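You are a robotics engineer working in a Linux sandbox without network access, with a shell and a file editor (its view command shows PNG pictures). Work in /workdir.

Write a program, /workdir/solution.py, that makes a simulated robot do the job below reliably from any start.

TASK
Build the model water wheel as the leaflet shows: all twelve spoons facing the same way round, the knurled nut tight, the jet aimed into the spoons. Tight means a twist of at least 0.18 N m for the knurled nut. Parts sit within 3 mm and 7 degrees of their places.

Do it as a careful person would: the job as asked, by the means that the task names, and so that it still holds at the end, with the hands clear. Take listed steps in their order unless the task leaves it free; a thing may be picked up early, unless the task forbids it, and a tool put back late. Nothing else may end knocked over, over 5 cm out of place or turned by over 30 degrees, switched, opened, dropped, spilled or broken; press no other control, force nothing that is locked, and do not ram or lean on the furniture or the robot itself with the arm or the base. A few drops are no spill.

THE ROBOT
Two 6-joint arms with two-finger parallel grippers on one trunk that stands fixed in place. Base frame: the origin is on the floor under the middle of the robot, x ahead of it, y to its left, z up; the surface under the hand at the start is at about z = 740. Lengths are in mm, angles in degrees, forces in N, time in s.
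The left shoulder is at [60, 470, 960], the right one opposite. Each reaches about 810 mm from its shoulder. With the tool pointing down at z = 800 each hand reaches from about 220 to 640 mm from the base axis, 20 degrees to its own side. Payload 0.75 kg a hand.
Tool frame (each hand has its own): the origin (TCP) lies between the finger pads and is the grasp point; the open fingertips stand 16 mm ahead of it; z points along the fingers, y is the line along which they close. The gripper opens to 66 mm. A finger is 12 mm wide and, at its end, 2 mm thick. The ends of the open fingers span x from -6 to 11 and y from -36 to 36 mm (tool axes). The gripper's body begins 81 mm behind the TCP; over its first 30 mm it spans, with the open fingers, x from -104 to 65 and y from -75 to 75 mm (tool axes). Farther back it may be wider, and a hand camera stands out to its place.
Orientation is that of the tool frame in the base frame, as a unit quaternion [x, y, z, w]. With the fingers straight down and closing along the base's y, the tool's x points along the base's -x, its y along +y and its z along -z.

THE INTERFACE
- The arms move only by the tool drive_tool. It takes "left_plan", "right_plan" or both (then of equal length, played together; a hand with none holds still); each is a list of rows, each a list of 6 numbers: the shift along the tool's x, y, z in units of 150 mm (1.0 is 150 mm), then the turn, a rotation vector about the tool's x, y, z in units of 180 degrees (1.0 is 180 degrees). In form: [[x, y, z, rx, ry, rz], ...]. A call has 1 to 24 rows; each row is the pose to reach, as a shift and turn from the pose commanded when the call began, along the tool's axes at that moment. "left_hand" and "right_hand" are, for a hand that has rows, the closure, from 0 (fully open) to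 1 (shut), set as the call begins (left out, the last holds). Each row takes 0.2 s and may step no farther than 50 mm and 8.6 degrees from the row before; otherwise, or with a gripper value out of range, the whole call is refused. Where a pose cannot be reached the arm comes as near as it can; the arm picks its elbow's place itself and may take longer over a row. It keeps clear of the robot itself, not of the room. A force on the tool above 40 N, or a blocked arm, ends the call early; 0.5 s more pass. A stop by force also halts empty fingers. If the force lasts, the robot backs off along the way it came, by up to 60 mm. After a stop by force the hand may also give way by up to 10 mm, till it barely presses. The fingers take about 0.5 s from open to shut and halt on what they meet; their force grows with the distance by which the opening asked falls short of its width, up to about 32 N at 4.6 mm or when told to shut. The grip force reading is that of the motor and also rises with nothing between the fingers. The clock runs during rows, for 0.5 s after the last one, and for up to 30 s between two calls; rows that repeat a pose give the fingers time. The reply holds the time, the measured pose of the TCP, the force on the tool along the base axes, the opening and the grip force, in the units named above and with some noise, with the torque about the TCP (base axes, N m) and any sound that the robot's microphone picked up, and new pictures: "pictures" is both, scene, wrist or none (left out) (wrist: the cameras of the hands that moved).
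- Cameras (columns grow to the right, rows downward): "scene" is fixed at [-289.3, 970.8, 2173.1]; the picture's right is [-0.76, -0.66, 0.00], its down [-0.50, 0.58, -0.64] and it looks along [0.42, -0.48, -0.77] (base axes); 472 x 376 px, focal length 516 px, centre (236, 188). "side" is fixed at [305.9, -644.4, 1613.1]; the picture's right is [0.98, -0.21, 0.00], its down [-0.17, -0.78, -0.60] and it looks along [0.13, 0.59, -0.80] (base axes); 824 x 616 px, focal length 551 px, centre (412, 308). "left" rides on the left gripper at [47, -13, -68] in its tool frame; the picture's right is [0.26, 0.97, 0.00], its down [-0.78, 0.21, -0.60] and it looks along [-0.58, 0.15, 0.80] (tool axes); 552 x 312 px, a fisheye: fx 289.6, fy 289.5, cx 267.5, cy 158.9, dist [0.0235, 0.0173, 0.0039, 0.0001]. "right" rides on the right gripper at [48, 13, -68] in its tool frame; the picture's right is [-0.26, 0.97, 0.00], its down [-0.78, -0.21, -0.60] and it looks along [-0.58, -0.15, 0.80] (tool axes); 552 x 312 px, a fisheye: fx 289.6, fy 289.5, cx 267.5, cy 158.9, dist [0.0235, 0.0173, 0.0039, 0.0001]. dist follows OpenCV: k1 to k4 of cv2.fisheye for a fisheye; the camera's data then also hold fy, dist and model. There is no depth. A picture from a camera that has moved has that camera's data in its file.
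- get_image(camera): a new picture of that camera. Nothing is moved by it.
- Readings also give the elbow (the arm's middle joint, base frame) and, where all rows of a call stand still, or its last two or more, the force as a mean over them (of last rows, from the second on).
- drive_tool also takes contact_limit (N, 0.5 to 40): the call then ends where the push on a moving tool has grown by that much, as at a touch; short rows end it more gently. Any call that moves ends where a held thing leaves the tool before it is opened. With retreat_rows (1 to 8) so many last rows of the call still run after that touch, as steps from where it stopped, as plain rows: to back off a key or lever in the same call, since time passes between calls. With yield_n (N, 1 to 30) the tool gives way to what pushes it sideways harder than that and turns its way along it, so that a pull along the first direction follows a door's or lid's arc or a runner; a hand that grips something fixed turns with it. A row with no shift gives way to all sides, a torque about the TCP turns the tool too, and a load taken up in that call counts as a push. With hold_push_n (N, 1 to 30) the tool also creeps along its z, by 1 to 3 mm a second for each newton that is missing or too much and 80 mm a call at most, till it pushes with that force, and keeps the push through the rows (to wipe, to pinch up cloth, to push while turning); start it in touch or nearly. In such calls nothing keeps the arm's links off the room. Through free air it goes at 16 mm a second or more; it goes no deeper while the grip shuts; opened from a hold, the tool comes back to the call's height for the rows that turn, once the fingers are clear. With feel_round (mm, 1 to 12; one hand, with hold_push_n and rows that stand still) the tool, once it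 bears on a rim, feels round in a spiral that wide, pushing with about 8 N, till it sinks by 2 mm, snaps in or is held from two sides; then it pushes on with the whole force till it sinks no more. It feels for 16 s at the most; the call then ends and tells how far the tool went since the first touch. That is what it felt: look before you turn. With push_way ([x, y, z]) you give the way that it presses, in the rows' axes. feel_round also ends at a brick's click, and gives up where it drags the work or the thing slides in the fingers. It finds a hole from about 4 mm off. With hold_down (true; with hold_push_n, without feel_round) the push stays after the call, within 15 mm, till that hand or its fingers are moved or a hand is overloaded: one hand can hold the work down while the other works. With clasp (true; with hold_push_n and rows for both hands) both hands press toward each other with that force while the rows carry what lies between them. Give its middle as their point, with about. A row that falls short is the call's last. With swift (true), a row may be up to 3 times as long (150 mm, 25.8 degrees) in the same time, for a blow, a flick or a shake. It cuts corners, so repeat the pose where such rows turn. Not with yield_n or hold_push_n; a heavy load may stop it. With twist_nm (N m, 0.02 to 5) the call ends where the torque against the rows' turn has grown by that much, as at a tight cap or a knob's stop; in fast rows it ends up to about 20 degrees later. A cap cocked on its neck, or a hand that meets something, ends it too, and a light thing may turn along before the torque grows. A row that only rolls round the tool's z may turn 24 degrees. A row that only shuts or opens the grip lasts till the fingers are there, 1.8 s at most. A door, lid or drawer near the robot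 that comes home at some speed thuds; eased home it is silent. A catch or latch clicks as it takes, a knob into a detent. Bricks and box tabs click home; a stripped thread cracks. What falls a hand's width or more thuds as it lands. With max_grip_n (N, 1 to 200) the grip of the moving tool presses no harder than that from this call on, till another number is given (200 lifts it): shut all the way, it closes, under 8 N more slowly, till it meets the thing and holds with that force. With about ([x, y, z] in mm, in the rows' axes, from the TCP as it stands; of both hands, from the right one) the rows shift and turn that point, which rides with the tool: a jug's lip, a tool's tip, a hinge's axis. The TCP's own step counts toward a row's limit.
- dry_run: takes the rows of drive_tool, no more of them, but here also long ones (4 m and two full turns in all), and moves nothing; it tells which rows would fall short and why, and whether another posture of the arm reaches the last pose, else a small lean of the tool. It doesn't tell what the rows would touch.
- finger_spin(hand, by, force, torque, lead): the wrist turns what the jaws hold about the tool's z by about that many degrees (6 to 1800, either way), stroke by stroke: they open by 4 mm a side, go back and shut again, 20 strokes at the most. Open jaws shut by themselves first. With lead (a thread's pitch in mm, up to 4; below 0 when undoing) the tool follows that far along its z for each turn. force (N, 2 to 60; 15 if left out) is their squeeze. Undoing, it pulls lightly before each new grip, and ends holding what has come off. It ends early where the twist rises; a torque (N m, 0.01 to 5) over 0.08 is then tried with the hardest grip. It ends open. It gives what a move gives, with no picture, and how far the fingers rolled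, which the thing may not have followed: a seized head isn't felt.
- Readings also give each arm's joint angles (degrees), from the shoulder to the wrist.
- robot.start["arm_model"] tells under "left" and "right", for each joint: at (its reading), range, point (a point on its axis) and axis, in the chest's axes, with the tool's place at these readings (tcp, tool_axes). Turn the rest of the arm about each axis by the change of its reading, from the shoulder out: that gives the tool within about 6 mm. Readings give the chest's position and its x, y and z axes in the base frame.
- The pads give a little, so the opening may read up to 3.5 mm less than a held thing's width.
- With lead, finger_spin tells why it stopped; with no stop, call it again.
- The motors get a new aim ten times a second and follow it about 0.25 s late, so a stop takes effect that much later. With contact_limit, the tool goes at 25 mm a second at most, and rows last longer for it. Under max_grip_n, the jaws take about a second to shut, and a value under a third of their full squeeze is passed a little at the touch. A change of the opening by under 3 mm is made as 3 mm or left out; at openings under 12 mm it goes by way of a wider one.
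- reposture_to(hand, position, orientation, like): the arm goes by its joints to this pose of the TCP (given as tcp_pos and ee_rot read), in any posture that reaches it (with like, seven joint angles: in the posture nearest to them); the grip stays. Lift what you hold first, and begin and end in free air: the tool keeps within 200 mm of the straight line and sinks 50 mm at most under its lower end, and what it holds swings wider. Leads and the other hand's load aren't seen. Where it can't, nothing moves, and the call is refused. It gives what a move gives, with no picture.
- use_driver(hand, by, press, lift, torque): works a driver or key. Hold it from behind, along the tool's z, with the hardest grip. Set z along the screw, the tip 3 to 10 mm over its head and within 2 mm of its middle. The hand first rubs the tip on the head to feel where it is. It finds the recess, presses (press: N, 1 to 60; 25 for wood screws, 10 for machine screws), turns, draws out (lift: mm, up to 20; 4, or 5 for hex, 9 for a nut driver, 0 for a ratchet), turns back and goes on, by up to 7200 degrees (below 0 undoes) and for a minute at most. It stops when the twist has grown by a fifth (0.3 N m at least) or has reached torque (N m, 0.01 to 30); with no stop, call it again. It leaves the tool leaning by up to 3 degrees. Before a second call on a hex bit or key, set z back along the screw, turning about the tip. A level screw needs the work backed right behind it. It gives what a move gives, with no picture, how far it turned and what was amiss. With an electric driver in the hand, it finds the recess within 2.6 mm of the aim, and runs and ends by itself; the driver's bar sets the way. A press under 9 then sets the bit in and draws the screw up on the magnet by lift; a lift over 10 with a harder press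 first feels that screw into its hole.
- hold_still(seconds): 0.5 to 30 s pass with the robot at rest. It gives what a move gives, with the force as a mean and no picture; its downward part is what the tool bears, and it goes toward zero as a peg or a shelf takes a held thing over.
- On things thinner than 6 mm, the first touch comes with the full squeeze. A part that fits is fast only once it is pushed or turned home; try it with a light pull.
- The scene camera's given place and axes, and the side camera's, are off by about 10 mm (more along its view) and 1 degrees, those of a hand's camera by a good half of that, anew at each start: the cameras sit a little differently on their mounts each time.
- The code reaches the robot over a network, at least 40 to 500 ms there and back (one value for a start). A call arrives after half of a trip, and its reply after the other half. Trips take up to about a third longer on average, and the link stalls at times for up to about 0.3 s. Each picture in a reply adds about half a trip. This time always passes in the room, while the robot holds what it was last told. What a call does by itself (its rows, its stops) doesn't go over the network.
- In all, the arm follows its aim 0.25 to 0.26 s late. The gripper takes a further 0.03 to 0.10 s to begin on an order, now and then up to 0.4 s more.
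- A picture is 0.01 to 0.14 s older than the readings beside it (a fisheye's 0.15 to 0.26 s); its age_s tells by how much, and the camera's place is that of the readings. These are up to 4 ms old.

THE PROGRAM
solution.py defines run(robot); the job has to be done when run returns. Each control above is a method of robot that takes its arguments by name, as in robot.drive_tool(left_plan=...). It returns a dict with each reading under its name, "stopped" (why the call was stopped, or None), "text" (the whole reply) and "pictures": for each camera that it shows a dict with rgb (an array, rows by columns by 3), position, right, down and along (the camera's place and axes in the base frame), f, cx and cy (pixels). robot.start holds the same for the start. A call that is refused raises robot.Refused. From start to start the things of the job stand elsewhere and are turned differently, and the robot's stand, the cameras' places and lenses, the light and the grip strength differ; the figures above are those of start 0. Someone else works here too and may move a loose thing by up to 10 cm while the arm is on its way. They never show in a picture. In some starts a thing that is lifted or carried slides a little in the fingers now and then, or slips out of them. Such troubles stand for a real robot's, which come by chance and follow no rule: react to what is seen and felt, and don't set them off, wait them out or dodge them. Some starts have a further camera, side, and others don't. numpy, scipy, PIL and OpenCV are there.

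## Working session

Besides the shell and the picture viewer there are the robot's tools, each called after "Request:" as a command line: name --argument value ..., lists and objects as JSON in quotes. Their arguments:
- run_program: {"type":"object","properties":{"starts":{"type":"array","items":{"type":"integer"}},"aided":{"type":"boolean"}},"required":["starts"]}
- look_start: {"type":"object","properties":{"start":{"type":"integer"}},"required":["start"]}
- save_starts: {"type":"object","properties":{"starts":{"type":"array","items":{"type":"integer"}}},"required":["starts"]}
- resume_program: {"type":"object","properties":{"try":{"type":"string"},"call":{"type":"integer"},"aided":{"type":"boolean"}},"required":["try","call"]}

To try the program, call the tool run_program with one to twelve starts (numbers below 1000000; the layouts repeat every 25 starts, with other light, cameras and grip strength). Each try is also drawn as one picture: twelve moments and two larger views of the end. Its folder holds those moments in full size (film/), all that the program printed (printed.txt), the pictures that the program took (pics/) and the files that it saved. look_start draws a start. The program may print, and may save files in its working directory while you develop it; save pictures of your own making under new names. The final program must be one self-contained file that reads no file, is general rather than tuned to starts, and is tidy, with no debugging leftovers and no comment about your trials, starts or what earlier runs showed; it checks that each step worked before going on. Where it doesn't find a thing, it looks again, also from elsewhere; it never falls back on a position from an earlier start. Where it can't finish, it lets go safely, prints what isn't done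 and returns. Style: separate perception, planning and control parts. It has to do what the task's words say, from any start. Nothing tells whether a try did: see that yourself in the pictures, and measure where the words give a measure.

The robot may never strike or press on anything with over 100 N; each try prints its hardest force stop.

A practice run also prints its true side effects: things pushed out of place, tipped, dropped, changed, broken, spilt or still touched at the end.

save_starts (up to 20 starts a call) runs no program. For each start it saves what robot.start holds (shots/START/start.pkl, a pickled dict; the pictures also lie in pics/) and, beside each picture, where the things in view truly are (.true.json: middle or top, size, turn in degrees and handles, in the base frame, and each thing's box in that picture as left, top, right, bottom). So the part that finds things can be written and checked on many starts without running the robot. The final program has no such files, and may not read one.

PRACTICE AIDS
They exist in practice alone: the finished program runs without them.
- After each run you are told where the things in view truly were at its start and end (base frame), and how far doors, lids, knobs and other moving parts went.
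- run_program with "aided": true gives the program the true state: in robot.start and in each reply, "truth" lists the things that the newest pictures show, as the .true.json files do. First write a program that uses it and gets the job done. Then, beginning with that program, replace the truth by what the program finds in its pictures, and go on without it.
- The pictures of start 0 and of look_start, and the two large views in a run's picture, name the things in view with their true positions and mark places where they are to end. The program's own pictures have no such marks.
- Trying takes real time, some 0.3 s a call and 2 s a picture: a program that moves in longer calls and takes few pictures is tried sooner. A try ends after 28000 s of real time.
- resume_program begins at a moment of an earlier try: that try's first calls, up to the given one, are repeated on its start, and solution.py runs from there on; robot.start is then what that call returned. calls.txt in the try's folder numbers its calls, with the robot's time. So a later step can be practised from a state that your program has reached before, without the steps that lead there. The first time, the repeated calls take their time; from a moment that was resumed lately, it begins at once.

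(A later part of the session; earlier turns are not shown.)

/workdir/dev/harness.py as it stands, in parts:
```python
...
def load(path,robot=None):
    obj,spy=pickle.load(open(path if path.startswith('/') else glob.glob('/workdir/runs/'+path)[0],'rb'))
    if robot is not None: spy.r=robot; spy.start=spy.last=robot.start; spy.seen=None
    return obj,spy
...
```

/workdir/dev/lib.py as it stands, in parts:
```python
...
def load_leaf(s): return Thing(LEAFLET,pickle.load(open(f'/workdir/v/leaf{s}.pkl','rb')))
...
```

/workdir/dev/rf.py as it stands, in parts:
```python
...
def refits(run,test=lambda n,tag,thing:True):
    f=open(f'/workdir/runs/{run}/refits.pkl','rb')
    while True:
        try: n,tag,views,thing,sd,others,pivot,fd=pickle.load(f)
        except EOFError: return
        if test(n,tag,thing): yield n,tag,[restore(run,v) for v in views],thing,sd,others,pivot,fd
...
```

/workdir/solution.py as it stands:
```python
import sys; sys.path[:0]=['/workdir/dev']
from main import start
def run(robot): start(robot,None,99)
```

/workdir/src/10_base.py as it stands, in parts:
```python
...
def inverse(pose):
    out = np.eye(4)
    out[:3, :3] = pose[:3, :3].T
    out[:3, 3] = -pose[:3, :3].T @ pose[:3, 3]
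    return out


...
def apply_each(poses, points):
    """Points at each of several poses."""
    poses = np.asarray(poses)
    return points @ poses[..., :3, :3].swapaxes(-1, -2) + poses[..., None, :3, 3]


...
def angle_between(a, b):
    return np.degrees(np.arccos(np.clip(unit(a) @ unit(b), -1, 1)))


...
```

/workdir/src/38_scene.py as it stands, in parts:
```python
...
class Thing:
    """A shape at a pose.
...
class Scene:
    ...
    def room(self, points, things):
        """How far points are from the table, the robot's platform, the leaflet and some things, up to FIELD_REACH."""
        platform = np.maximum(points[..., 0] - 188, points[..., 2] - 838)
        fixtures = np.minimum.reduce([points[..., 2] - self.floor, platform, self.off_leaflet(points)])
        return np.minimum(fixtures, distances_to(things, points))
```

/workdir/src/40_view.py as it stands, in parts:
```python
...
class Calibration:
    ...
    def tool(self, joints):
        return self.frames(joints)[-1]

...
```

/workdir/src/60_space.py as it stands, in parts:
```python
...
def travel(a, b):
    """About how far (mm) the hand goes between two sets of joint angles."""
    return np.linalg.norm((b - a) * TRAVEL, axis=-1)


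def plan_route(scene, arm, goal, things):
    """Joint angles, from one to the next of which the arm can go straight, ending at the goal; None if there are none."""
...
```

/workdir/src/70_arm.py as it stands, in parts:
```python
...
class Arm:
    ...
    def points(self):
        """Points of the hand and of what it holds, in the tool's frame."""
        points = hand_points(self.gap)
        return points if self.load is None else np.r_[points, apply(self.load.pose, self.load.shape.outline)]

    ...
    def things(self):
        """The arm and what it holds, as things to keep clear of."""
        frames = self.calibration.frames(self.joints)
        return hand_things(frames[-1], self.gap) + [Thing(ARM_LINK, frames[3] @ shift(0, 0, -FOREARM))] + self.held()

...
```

View /workdir/v/a.png

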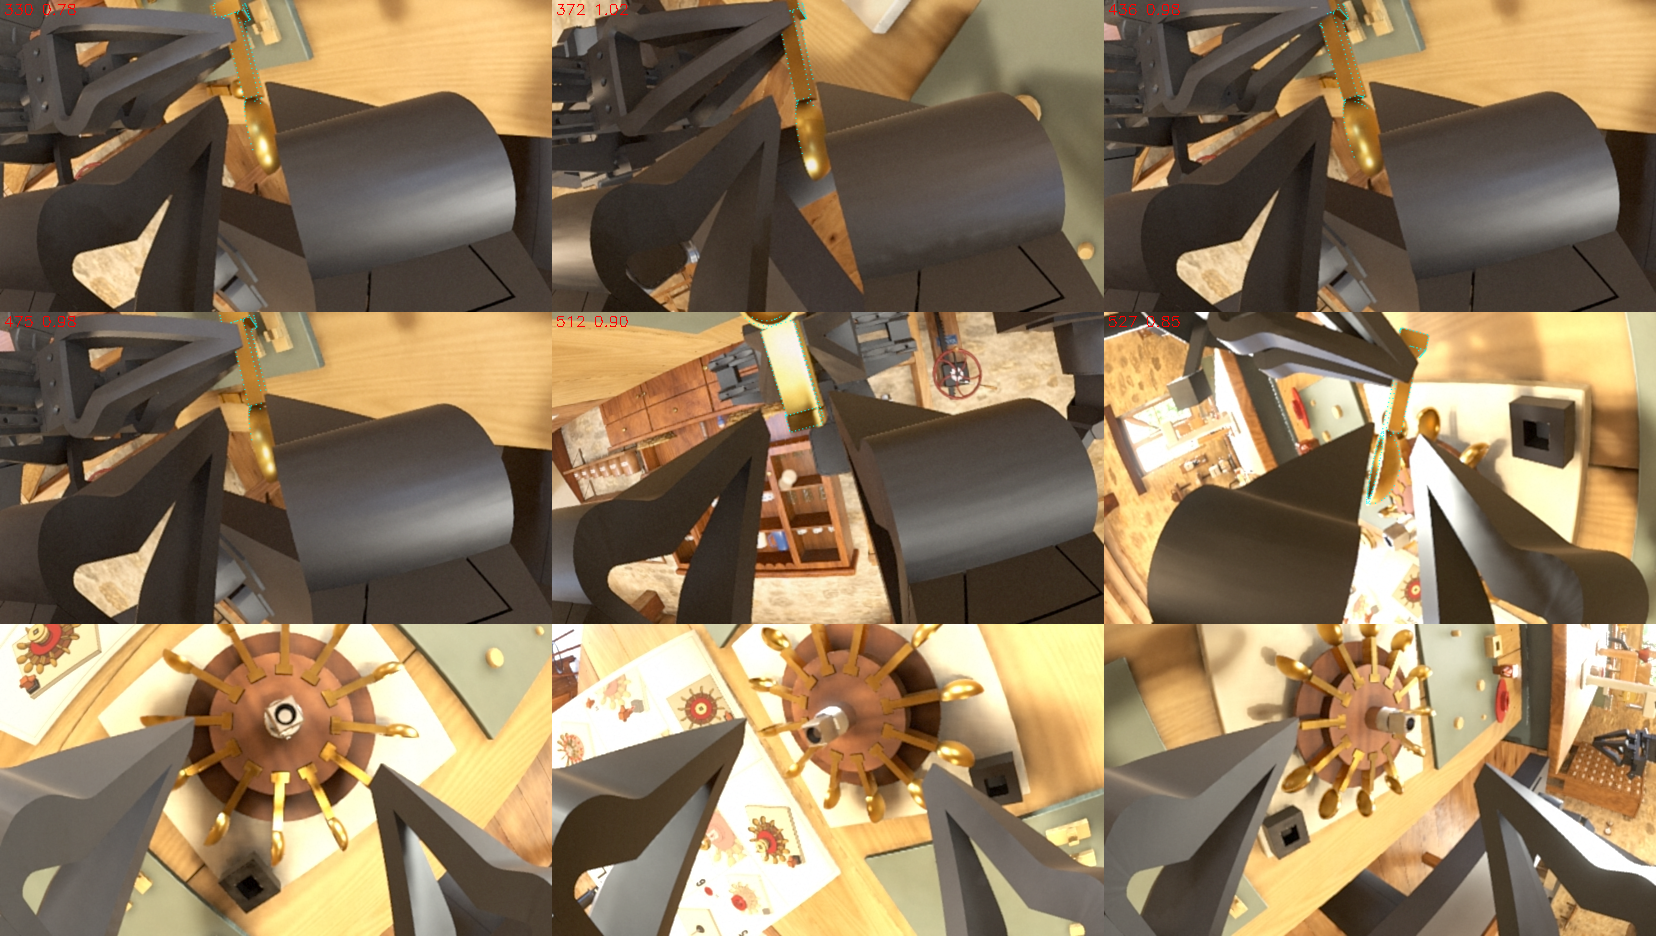

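```bash
cd /workdir; export OMP_NUM_THREADS=1 OPENBLAS_NUM_THREADS=1; sed -n '86,91p' runs/022_start6/calls.txt; grep -h "held hub" runs/022_start{2,4,18}/log.txt; cat > dev/t20.py <<'E'
from rf import *
job,spy,_=pickle.load(open('/workdir/runs/022_start6/ck_2.pkl','rb')); sc=job.scene; sc.leaflet=load_leaf(6).pose
R=list(refits('022_start6',lambda n,tag,t:n in(87,90))); arm=job.arms['right']
sc.things.remove(sc.all(HUB)[0]); v=R[0][2][0]; arm.joints=v.joints; arm.gap=23; arm.load=Thing(HUB,inverse(v.tool)@R[0][-1].pose)
route=plan_route(sc,arm,R[1][2][0].joints,sc.things); a=arm.joints
for b in route:
    path=np.linspace(a,b,12); T=[arm.calibration.tool(q) for q in path]; print(np.array([t[:3,3] for t in T[::11]]).round(),travel(a,b).round(),sc.room(apply_each(T,arm.points()),sc.things).min(1).round(),[round(angle_between((t@arm.load.pose)[:3,2],UP)) for t in T],(b-a).round()); a=b
E
python3 dev/t20.py
```

```text
86 293.2 s drive_tool
87 296.1 s drive_tool
88 301.1 s drive_tool
89 305.7 s drive_tool
90 310.1 s drive_tool
91 312.1 s hold_still
84   held hub r 1 m 0.94 [-0.8 -0.1  0.3 -0.1  0.  -0.1] 0.0s
85   held hub r 1 m 0.93 [-0.5 -0.5  0.2  0.   0.1  0. ] 0.1s
86   held hub r 1 m 0.97 [-0.6 -0.6  0.2  0.   0.1  0.1] 0.1s
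85   held hub r 1 m 0.98 [-0.5 -0.7 -0.7 -0.2  0.2  0.2] 0.0s
86   held hub r 1 m 0.99 [-0.  -0.8 -0.8 -0.2  0.2  0.2] 0.0s
87   held hub r 1 m 0.99 [-0.  -0.9 -0.8 -0.2  0.2  0.2] 0.0s
83   held hub r 1 m 0.96 [ 0.2 -0.1 -0.8  0.2  0.1  0. ] 0.0s
84   held hub r 1 m 0.97 [ 0.1  0.1 -0.8  0.2  0.   0.1] 0.1s
85   held hub r 1 m 0.97 [ 0.1  0.1 -0.8  0.2  0.   0.1] 0.0s
[[ 560. -242.  829.]
 [ 560. -242.  829.]] 0.0 [15. 15. 15. 15. 15. 15. 15. 15. 15. 15. 15. 15.] [0, 0, 0, 0, 0, 0, 0, 0, 0, 0, 0, 0] [0. 0. 0. 0. 0. 0.]
[[ 560. -242.  829.]
 [ 505.  -31.  976.]] 501.0 [15. 15. 14. 15. 15. 15. 15. 15. 15. 15. 15. 15.] [0, 14, 28, 39, 47, 52, 52, 48, 40, 28, 15, 1] [  8.  -0. -29.  46.  15. 261.]
[[505. -31. 976.]
 [521.  -1. 914.]] 112.0 [15. 15. 15. 15. 15. 15. 15. 15. 15. 15. 15. 15.] [1, 1, 0, 0, 0, 0, 0, 0, 0, 0, 0, 0] [ 1. 11. -8. -0. -3.  1.]
```

```bash
cd /workdir; wc -l src/*; cat dev/go.sh; cat build.py
```

```text
   140 src/10_base.py
   224 src/20_shapes.py
    88 src/30_kit.py
   106 src/35_robot.py
   114 src/38_scene.py
   229 src/40_view.py
   258 src/50_find.py
   127 src/55_calibrate.py
    79 src/58_check.py
    97 src/60_space.py
    93 src/62_grips.py
   250 src/64_plan.py
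   150 src/70_arm.py
   209 src/75_crew.py
   274 src/80_job.py
  2438 total
#!/bin/bash
# go.sh [resume ck] [upto]
printf "import sys; sys.path[:0]=['/workdir/dev']\nfrom main import start\ndef run(robot): start(robot,%s,%s)\n" "$([ -n "$1" ] && echo "'$1'" || echo None)" "${2:-99}" > /workdir/solution.py
import glob,sys
parts=[open(f).read().strip('\n') for f in sorted(glob.glob('/workdir/src/*.py'))]
open('/workdir/'+(sys.argv[1] if len(sys.argv)>1 else 'solution.py'),'w').write('\n\n\n'.join(parts)+'\n')
```

```bash
cd /workdir; cat src/10_base.py src/20_shapes.py src/30_kit.py
```

```text
"""Builds the model water wheel with two arms.

Lengths are in mm and angles in degrees. A pose is a 4 x 4 matrix. The file has these parts: geometry, the models
of the kit and of the robot, perception, planning, control, and the steps of the job.
"""
import copy
import itertools
from collections import namedtuple
from functools import cache, cached_property, partial

import cv2
import numpy as np
from scipy import fft, ndimage, optimize
from scipy.spatial.transform import Rotation

cv2.setNumThreads(1)

# ----------------------------------------------------------------------------------------------------------------
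# Geometry
# ----------------------------------------------------------------------------------------------------------------

UP = np.array([0.0, 0.0, 1.0])


def shift(x, y=None, z=None):
    pose = np.eye(4)
    pose[:3, 3] = x if y is None else (x, y, z)
    return pose


def about_axis(axis, angle):
    c, s = np.cos(np.radians(angle)), np.sin(np.radians(angle))
    i, j = (axis + 1) % 3, (axis + 2) % 3
    pose = np.eye(4)
    pose[i, i], pose[i, j], pose[j, i], pose[j, j] = c, -s, s, c
    return pose


def rx(angle):
    return about_axis(0, angle)


def ry(angle):
    return about_axis(1, angle)


def rz(angle):
    return about_axis(2, angle)


def inverse(pose):
    out = np.eye(4)
    out[:3, :3] = pose[:3, :3].T
    out[:3, 3] = -pose[:3, :3].T @ pose[:3, 3]
    return out


def apply(pose, points):
    return np.asarray(points) @ pose[:3, :3].T + pose[:3, 3]


def apply_each(poses, points):
    """Points at each of several poses."""
    poses = np.asarray(poses)
    return points @ poses[..., :3, :3].swapaxes(-1, -2) + poses[..., None, :3, 3]


def unit(vectors):
    vectors = np.asarray(vectors)
    return vectors / (np.sqrt((vectors * vectors).sum(-1, keepdims=True)) + 1e-12)


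def cross(a, b):
    return a[..., [1, 2, 0]] * b[..., [2, 0, 1]] - a[..., [2, 0, 1]] * b[..., [1, 2, 0]]


def dot(a, b):
    return np.einsum('...i,...i->...', a, b)


def wrap(angle, period=360.0):
    return (angle + period / 2) % period - period / 2


def heading(vector):
    return np.degrees(np.arctan2(vector[1], vector[0]))


def levelled(pose):
    return shift(pose[:3, 3]) @ rz(heading(pose[:2, 0]))


def angle_between(a, b):
    return np.degrees(np.arccos(np.clip(unit(a) @ unit(b), -1, 1)))


def nudge(step):
    """The pose of a step (shift, rotation vector in degrees)."""
    pose = shift(step[:3])
    pose[:3, :3] = cv2.Rodrigues(np.radians(np.asarray(step[3:], float)))[0]
    return pose


def step_of(pose):
    """The inverse of nudge."""
    return np.r_[pose[:3, 3], Rotation.from_matrix(pose[:3, :3]).as_rotvec(degrees=True)]


def step_between(a, b):
    """The step from pose a to pose b, along the axes of a."""
    return step_of(inverse(a) @ b)


def adjoint(pose):
    """Carries a small step along the axes of the pose into the frame in which the pose is given."""
    rot, out = pose[:3, :3], np.zeros((6, 6))
    out[:3, :3] = out[3:, 3:] = rot
    out[:3, 3:] = np.radians(cross(pose[:3, 3], rot.T).T)
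    return out


def turn_about(point, turn):
    return shift(point) @ turn @ shift(-np.asarray(point))


def level_moves(point, xs, ys, yaws):
    """All moves in the plane by these shifts, and by these turns about a point."""
    turns = [turn_about(point, rz(yaw)) for yaw in yaws]
    return np.array([shift(x, y, 0) @ turn for x, y, turn in itertools.product(xs, ys, turns)])


def turn_onto(a, b):
    """The least turn that takes direction a to direction b."""
    return nudge(np.r_[0, 0, 0, unit(cross(np.asarray(a, float), np.asarray(b, float))) * angle_between(a, b)])


def poses_between(a, b, count):
    """Poses on the straight way from a to b, without a."""
    step = step_between(a, b)
    return [a @ nudge(step * (k + 1) / count) for k in range(count)]
# ----------------------------------------------------------------------------------------------------------------
# Shapes
# ----------------------------------------------------------------------------------------------------------------

FIELD_REACH = 15.0


class Solid:
    """A body given by a test for inner points and by points on its edges.

    An edge point has a tangent (zero on a smooth surface) and the normals on its two sides.
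    """

    def __init__(self, rows, inside):
        self.points, self.tangents, self.first, self.second = (np.concatenate(part) for part in zip(*rows))
        self.inside = inside

    def placed(self, pose):
        """The solid after a move, which may also stretch it."""
        back = np.linalg.inv(pose)
        row = (apply(pose, self.points), unit(self.tangents @ pose[:3, :3].T),
               unit(self.first @ back[:3, :3]), unit(self.second @ back[:3, :3]))
        return Solid([row], lambda points: self.inside(apply(back, points)))


def area_test(loops):
    """A test for points of the plane inside the first loop and outside the others."""
    low = loops[0].min(0) - 1
    size = np.ceil((loops[0].max(0) + 1 - low) * 4).astype(int)
    area = np.zeros(size[::-1], np.uint8)
    cv2.fillPoly(area, [np.round((loop - low) * 64).astype(np.int32) for loop in loops], 1, shift=4)

    def test(a, b):
        cols = np.clip(np.round((a - low[0]) * 4).astype(int), 0, size[0] - 1)
        rows = np.clip(np.round((b - low[1]) * 4).astype(int), 0, size[1] - 1)
        return area[rows, cols] > 0
    return test


def sides_of(loop, hole=False):
    """For each side of a plane loop: its ends, its outward normal, the normal before it, and if it starts sharp."""
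    after = np.roll(loop, -1, 0)
    counter_clockwise = (loop[:, 0] * after[:, 1] - loop[:, 1] * after[:, 0]).sum() > 0
    normals = unit((after - loop)[:, ::-1] * [1, -1]) * (1 if counter_clockwise != hole else -1)
    before = np.roll(normals, 1, 0)
    return zip(loop, after, normals, before, dot(normals, before) < 0.93)


def spaced(a, b, spacing):
    count = max(1, int(round(np.linalg.norm(np.subtract(b, a)) / spacing)))
    return np.asarray(a, float) + np.outer((np.arange(count) + 0.5) / count, np.subtract(b, a))


def edge_row(points, tangent, first, second):
    return tuple(np.broadcast_to(np.asarray(part, float), points.shape) for part in (points, tangent, first, second))


def prism(loops, low, high, spacing=2.5):
    """An outline with holes, drawn out along z."""
    loops = [np.array(loop, float) for loop in loops]
    rows = []
    for index, loop in enumerate(loops):
        for a, b, normal, before, sharp in sides_of(loop, index > 0):
            for z, cap in ((low, -UP), (high, UP)):
                rows.append(edge_row(spaced([*a, z], [*b, z], spacing), unit([*(b - a), 0]), [*normal, 0], cap))
            rows.append(edge_row(spaced([*a, low], [*a, high], spacing), UP * sharp, [*normal, 0], [*before, 0]))
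    test = area_test(loops)
    return Solid(rows, lambda p: test(p[:, 0], p[:, 1]) & (p[:, 2] >= low) & (p[:, 2] <= high))


def lathe(profile, spacing=2.5):
    """A closed profile (radius, height) turned about z."""
    profile = np.array(profile, float)
    rows = []

    def ring(vector, angles):
        return np.c_[vector[0] * np.cos(angles), vector[0] * np.sin(angles), np.full(len(angles), vector[1])]

    for a, b, normal, before, sharp in sides_of(profile):
        if a[0] > 0:
            angles = np.linspace(0, 2 * np.pi, max(8, int(round(2 * np.pi * a[0] / spacing))), endpoint=False)
            rows.append((ring(a, angles), ring([sharp, 0], angles + np.pi / 2), ring(normal, angles),
                         ring(before, angles)))
        if abs(normal[0]) > 0.3 and a[0] + b[0] > 0 and np.linalg.norm(b - a) > 1.2:
            angles = np.linspace(0, 2 * np.pi, 36, endpoint=False)
            for point in spaced(a, b, spacing):
                rows.append((ring(point, angles), np.zeros((36, 3)), ring(normal, angles - np.pi / 36),
                             ring(normal, angles + np.pi / 36)))
    test = area_test([profile])
    return Solid(rows, lambda p: test(np.hypot(p[:, 0], p[:, 1]), p[:, 2]))


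def loft(sections, spacing=2.5):
    """A body through rectangles (z, least x, most x, least y, most y), given by falling z."""
    sections = np.array(sections, float)
    loops = [np.array([(a, c, z), (b, c, z), (b, d, z), (a, d, z)]) for z, a, b, c, d in sections]
    rows = []
    for index, (upper, lower) in enumerate(zip(loops, loops[1:])):
        along = np.roll(upper, -1, 0) - upper
        normals = unit(cross(lower - upper, along))
        for k in range(4):
            rows.append(edge_row(spaced(upper[k], lower[k], spacing), unit(lower[k] - upper[k]), normals[k],
                                 normals[k - 1]))
            if index == 0:
                rows.append(edge_row(spaced(upper[k], upper[k] + along[k], spacing / 2), unit(along[k]), normals[k], UP))

    def inside(points):
        a, b, c, d = (np.interp(-points[:, 2], -sections[:, 0], bound) for bound in sections.T[1:])
        x, y, z = points.T
        return (x >= a) & (x <= b) & (y >= c) & (y <= d) & (z <= sections[0, 0]) & (z >= sections[-1, 0])
    return Solid(rows, inside)


def rectangle(length, width, x=0.0, y=0.0):
    return [(x + a * length / 2, y + b * width / 2) for a, b in ((-1, -1), (1, -1), (1, 1), (-1, 1))]


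def circle(radius, count=24):
    angles = np.linspace(0, 2 * np.pi, count, endpoint=False)
    return radius * np.c_[np.cos(angles), np.sin(angles)]


def block(length, width, low, high, x=0.0, y=0.0, spacing=2.5):
    return prism([rectangle(length, width, x, y)], low, high, spacing)


def tube(inner, outer, low, high, spacing=2.5):
    return lathe([(inner, low), (outer, low), (outer, high), (inner, high)], spacing)


class Shape:
    """A rigid thing made of solids: its edges, and the space that it fills."""

    def __init__(self, name, solids, cell=1.0, mass=0.0):
        self.name, self.solids, self.cell, self.mass = name, solids, cell, mass
        self.points, self.tangents, self.first, self.second = (
            np.concatenate([getattr(solid, name) for solid in solids]).astype(np.float32)
            for name in ('points', 'tangents', 'first', 'second'))
        self.sharp = self.tangents.any(1)
        self.low, self.high = self.points.min(0) - 2 * cell, self.points.max(0) + 2 * cell
        self.centre = (self.low + self.high) / 2
        self.radius = float(np.linalg.norm(self.points - self.centre, axis=1).max())

    @cached_property
    def filled(self):
        grid = np.zeros(np.ceil((self.high - self.low) / self.cell).astype(int), bool)
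        for solid in self.solids:
            first = ((solid.points.min(0) - self.low) / self.cell - 1).astype(int)
            last = np.minimum(((solid.points.max(0) - self.low) / self.cell + 2).astype(int), grid.shape)
            part = grid[tuple(slice(a, b) for a, b in zip(first, last))]
            cells = np.indices(part.shape[1:]).reshape(2, -1).T
            for index, layer in enumerate(part):
                points = (np.c_[np.full(len(cells), index), cells] + first + 0.5) * self.cell + self.low
                layer |= solid.inside(points).reshape(layer.shape)
        return grid

    @cached_property
    def skin(self):
        """Points that cover the surface."""
        cells = np.argwhere(self.filled & ~ndimage.binary_erosion(self.filled))
        _, kept = np.unique((cells * self.cell // 3).astype(int) @ [1 << 20, 1 << 10, 1], return_index=True)
        return np.r_[(cells[kept] + 0.5) * self.cell + self.low, self.points[self.sharp]].astype(np.float32)

    @cached_property
    def outline(self):
        """Fewer points of the surface, a few hundred, with the outermost among them."""
        points = self.skin[np.argsort(-np.linalg.norm(self.skin - self.centre, axis=1))]
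        return points[np.unique((points // (self.radius / 9)).astype(int) @ [1 << 20, 1 << 10, 1], return_index=True)[1]]

    @cached_property
    def inner(self):
        """Some points spread through the inside."""
        cells = np.argwhere(self.filled)
        return (cells[np.random.default_rng(0).integers(len(cells), size=200)] + 0.5) * self.cell + self.low

    @cached_property
    def field(self):
        """The distance to the surface (below zero inside), on a grid that reaches beyond the shape."""
        grid = np.pad(self.filled, int(np.ceil(FIELD_REACH / self.cell)))
        outside, inside = ndimage.distance_transform_edt(~grid), ndimage.distance_transform_edt(grid)
        return (np.where(grid, 0.5 - inside, outside - 0.5) * self.cell).astype(np.float32)

    def distances(self, points):
        """How far points are from the surface; FIELD_REACH at the most."""
        cells = (points - self.low) / self.cell + np.ceil(FIELD_REACH / self.cell) - 0.5
        near = ((cells > 0) & (cells < np.array(self.field.shape) - 1)).all(-1)
        out = np.full(near.shape, FIELD_REACH)
        out[near] = np.minimum(ndimage.map_coordinates(self.field, cells[near].T, order=1), FIELD_REACH)
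        return out

    def holds(self, points):
        cells = ((points - self.low) / self.cell).astype(np.int32)
        np.clip(cells, 0, np.array(self.filled.shape) - 1, out=cells)
        return self.filled[cells[..., 0], cells[..., 1], cells[..., 2]]

    def hides(self, points, eye):
        """Which points are behind the shape as seen from the eye (all in the shape's frame)."""
        way = unit(eye - points).astype(np.float32)
        with np.errstate(divide='ignore', invalid='ignore'):
            a, b = (self.low - points) / way, (self.high - points) / way
        enter, leave = np.maximum(np.minimum(a, b).max(1), 1.2), np.maximum(a, b).min(1)
        hidden = np.zeros(len(points), bool)
        rays = np.flatnonzero(leave > enter)
        if len(rays):
            lengths = (leave - enter)[rays]
            steps = np.linspace(0, 1, int(np.clip(lengths.max() / 2, 3, 32)), dtype=np.float32) ** 1.4
            along = enter[rays, None] + lengths[:, None] * steps
            hidden[rays] = self.holds(points[rays, None] + way[rays, None] * along[..., None]).any(1)
        return hidden

    def edges(self, eye, most=None):
        """The edge points seen from the eye (in the shape's frame): their numbers, and the way across the edge."""
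        sight = unit(eye.astype(np.float32) - self.points)
        first, second = dot(self.first, sight), dot(self.second, sight)
        ids = np.flatnonzero((first * second < 0) | (self.sharp & (first > 0) & (second > 0)))
        if most and len(ids) > 1.5 * most:
            ids = ids[np.linspace(0, len(ids) - 1, int(1.5 * most)).astype(int)]
        sight, middle = sight[ids], self.first[ids] + self.second[ids]
        across = np.where(self.sharp[ids, None], cross(self.tangents[ids], sight),
                          middle - dot(middle, sight)[:, None] * sight)
        across *= np.where(dot(across, middle) < 0, -1, 1)[:, None]
        clear = self.first[ids] * (first[ids, None] > -0.1) + self.second[ids] * (second[ids, None] > -0.1)
        seen = (dot(across, across) > 0.05) & ~self.hides(self.points[ids] + 0.9 * self.cell * clear, eye)
        return ids[seen], unit(across[seen])
# ----------------------------------------------------------------------------------------------------------------
# The kit
# ----------------------------------------------------------------------------------------------------------------

TABLE = 740.0
MAT = 10.0
SLOTS = 12
BOSS_TOP, AXLE_TOP, SOCKET_TOP = 33.6, 106.0, 39.0
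SOCKET, HOLDER = (-93.3, 104.4), (22.3, -88.1)
CRADLES = list(itertools.product((-103.4, 26.6), range(-100, 101, 40)))
FLANGE_TOP, SLOT_FLOOR, DRUM_TOP, THREAD_TOP, HUB_TOP = 5.8, 8.3, 21.85, 52.0, 69.0
COVER_TOP, WASHER_HEIGHT, NUT_HEIGHT, PULLEY_HEIGHT, PEG_LENGTH = 16.0, 8.0, 12.0, 18.0, 18.2
THREAD_START, PITCH = 46.3, 2.0
ROOT_RADIUS, STEM_HEIGHT, STEM_WIDTH = 35.25, 13.8, 6.1
LEAFLET_WIDTH, LEAFLET_FACE = 420.0, shift(0, 0, 4) @ ry(29.5)


def rack_shape():
    solids = [block(299, 259, 0, MAT, spacing=5)]
    for x, y in CRADLES:
        solids.append(block(43.2, 18.2, MAT, MAT + 5.7, x, y, 3))
        solids += [block(9.8, 4.4, MAT + 5.7, MAT + 12.5, x - 3.5, y + side, 3) for side in (-5.87, 5.87)]
    return Shape('rack', solids, 1.5)


def tray_shape():
    holder = prism([rectangle(40.2, 40.2, *HOLDER), rectangle(18.6, 18.6, *HOLDER)], MAT, MAT + 20)
    pegs = [tube(0, radius, MAT, MAT + height).placed(shift(x, y, 0))
            for x, y, radius, height in ((-45, -29.9, 10.4, 8.2), (-115.3, -37.8, 4.9, 6.5), (105.3, -92, 7, 8.1))]
    return Shape('tray', [block(299.7, 260, 0, MAT, spacing=5), holder, *pegs], 2.0)


def stand_shape():
    board = 19.3
    return Shape('stand', [
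        block(240, 260, 0, board, spacing=5), lathe([(0, board), (30, board), (22, BOSS_TOP), (0, BOSS_TOP)]),
        lathe([(0, BOSS_TOP), (5.9, BOSS_TOP), (5.9, 100.6), (3.2, AXLE_TOP), (0, AXLE_TOP)]),
        prism([rectangle(39.4, 39.4, *SOCKET), rectangle(18.8, 18.8, *SOCKET)], board, SOCKET_TOP)], 2.0)


def hub_shape():
    drum, neck, pocket, inner, outer, bore = 52.05, 3.36, 6.28, 34.9, 42.55, 6.0
    slot = [(outer, -neck), (outer, -pocket), (inner, -pocket), (inner, pocket), (outer, pocket), (outer, neck)]
    first = np.arcsin(neck / drum)
    rim = [(drum * np.cos(a), drum * np.sin(a)) for a in np.linspace(first, 2 * np.pi / SLOTS - first, 5)]
    outline = np.concatenate([np.array(slot + rim) @ rz(360 / SLOTS * k)[:2, :2].T for k in range(SLOTS)])
    return Shape('hub', [tube(bore, 76.3, 0, FLANGE_TOP, 3.5), tube(bore, drum, FLANGE_TOP, SLOT_FLOOR, 3.5),
                         prism([outline], SLOT_FLOOR, DRUM_TOP),
                         tube(bore, 11.8, DRUM_TOP, 37.4), tube(bore, 11.8, 37.4, THREAD_TOP),
                         prism([rectangle(16.5, 16.5), circle(bore, 18)], THREAD_TOP, HUB_TOP)], mass=0.17)


def spoon_shape():
    """Along x from the root; it stands in the wheel with z up, and its bowl opens towards -y."""
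    width, length, depth, wall = 13.65, 15.8, 10.3, 1.8
    angles = np.radians(np.linspace(0, 90, 8))
    profile = np.r_[np.c_[np.sin(angles) * width, -np.cos(angles) * depth],
                    np.c_[np.sin(angles) * (width - wall), -np.cos(angles) * (depth - wall)][::-1]]
    bowl = lathe(profile, 2).placed(shift(59.5, -3.5, 0) @ np.diag([length / width, 1, 1, 1]) @ rx(90))
    half = STEM_HEIGHT / 2
    return Shape('spoon', [block(7, 12, -half, half, 3.5, spacing=1.5),
                           block(36.4, STEM_WIDTH, -half, half, 25.2, spacing=2), bowl], 0.75, 0.045)


def pulley_shape():
    half, hole = PULLEY_HEIGHT / 2, rectangle(17.3, 17.3)
    return Shape('pulley', [prism([circle(27, 60), hole], -half, 3.5 - half),
                            prism([circle(22, 48), hole], 3.5 - half, half - 3.5),
                            prism([circle(27, 60), hole], half - 3.5, half)])


def nozzle_shape():
    """A block on a square peg; the jet leaves along x."""
    return Shape('nozzle', [block(24.1, 25, 0, 28.8, spacing=2), block(18.1, 18.1, -PEG_LENGTH, 0, spacing=2),
                            lathe([(0, 0), (10, 0), (3.8, 22.3), (0, 22.3)], 2).placed(shift(12, 0, 15.6) @ ry(90)),
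                            tube(0, 5.7, 0, 13.1, 2).placed(shift(-12, 0, 15.6) @ ry(-90))])


RACK, TRAY, STAND, HUB = rack_shape(), tray_shape(), stand_shape(), hub_shape()
SPOON, PULLEY, NOZZLE = spoon_shape(), pulley_shape(), nozzle_shape()
WASHER = Shape('washer', [tube(6.2, 20, -WASHER_HEIGHT / 2, WASHER_HEIGHT / 2, 2)])
NUT = Shape('nut', [tube(12, 22.4, -NUT_HEIGHT / 2, NUT_HEIGHT / 2, 2)])
COVER = Shape('cover', [lathe([(12, 0), (52.1, 0), (52.1, 3.8), (23.8, 3.8), (23.8, COVER_TOP), (12, COVER_TOP)])])
LEAFLET = Shape('leaflet', [block(2, LEAFLET_WIDTH, 0, 297, 1, spacing=8).placed(LEAFLET_FACE)], 5.0)

# Where the kit keeps parts, by their shape and that of the mat.
HOMES = {(SPOON, RACK): [shift(x - 18.1, y, MAT + 14.4) for x, y in CRADLES],
         (NOZZLE, TRAY): [shift(*HOLDER, MAT + 20) @ rz(yaw) for yaw in range(0, 360, 90)]}
```

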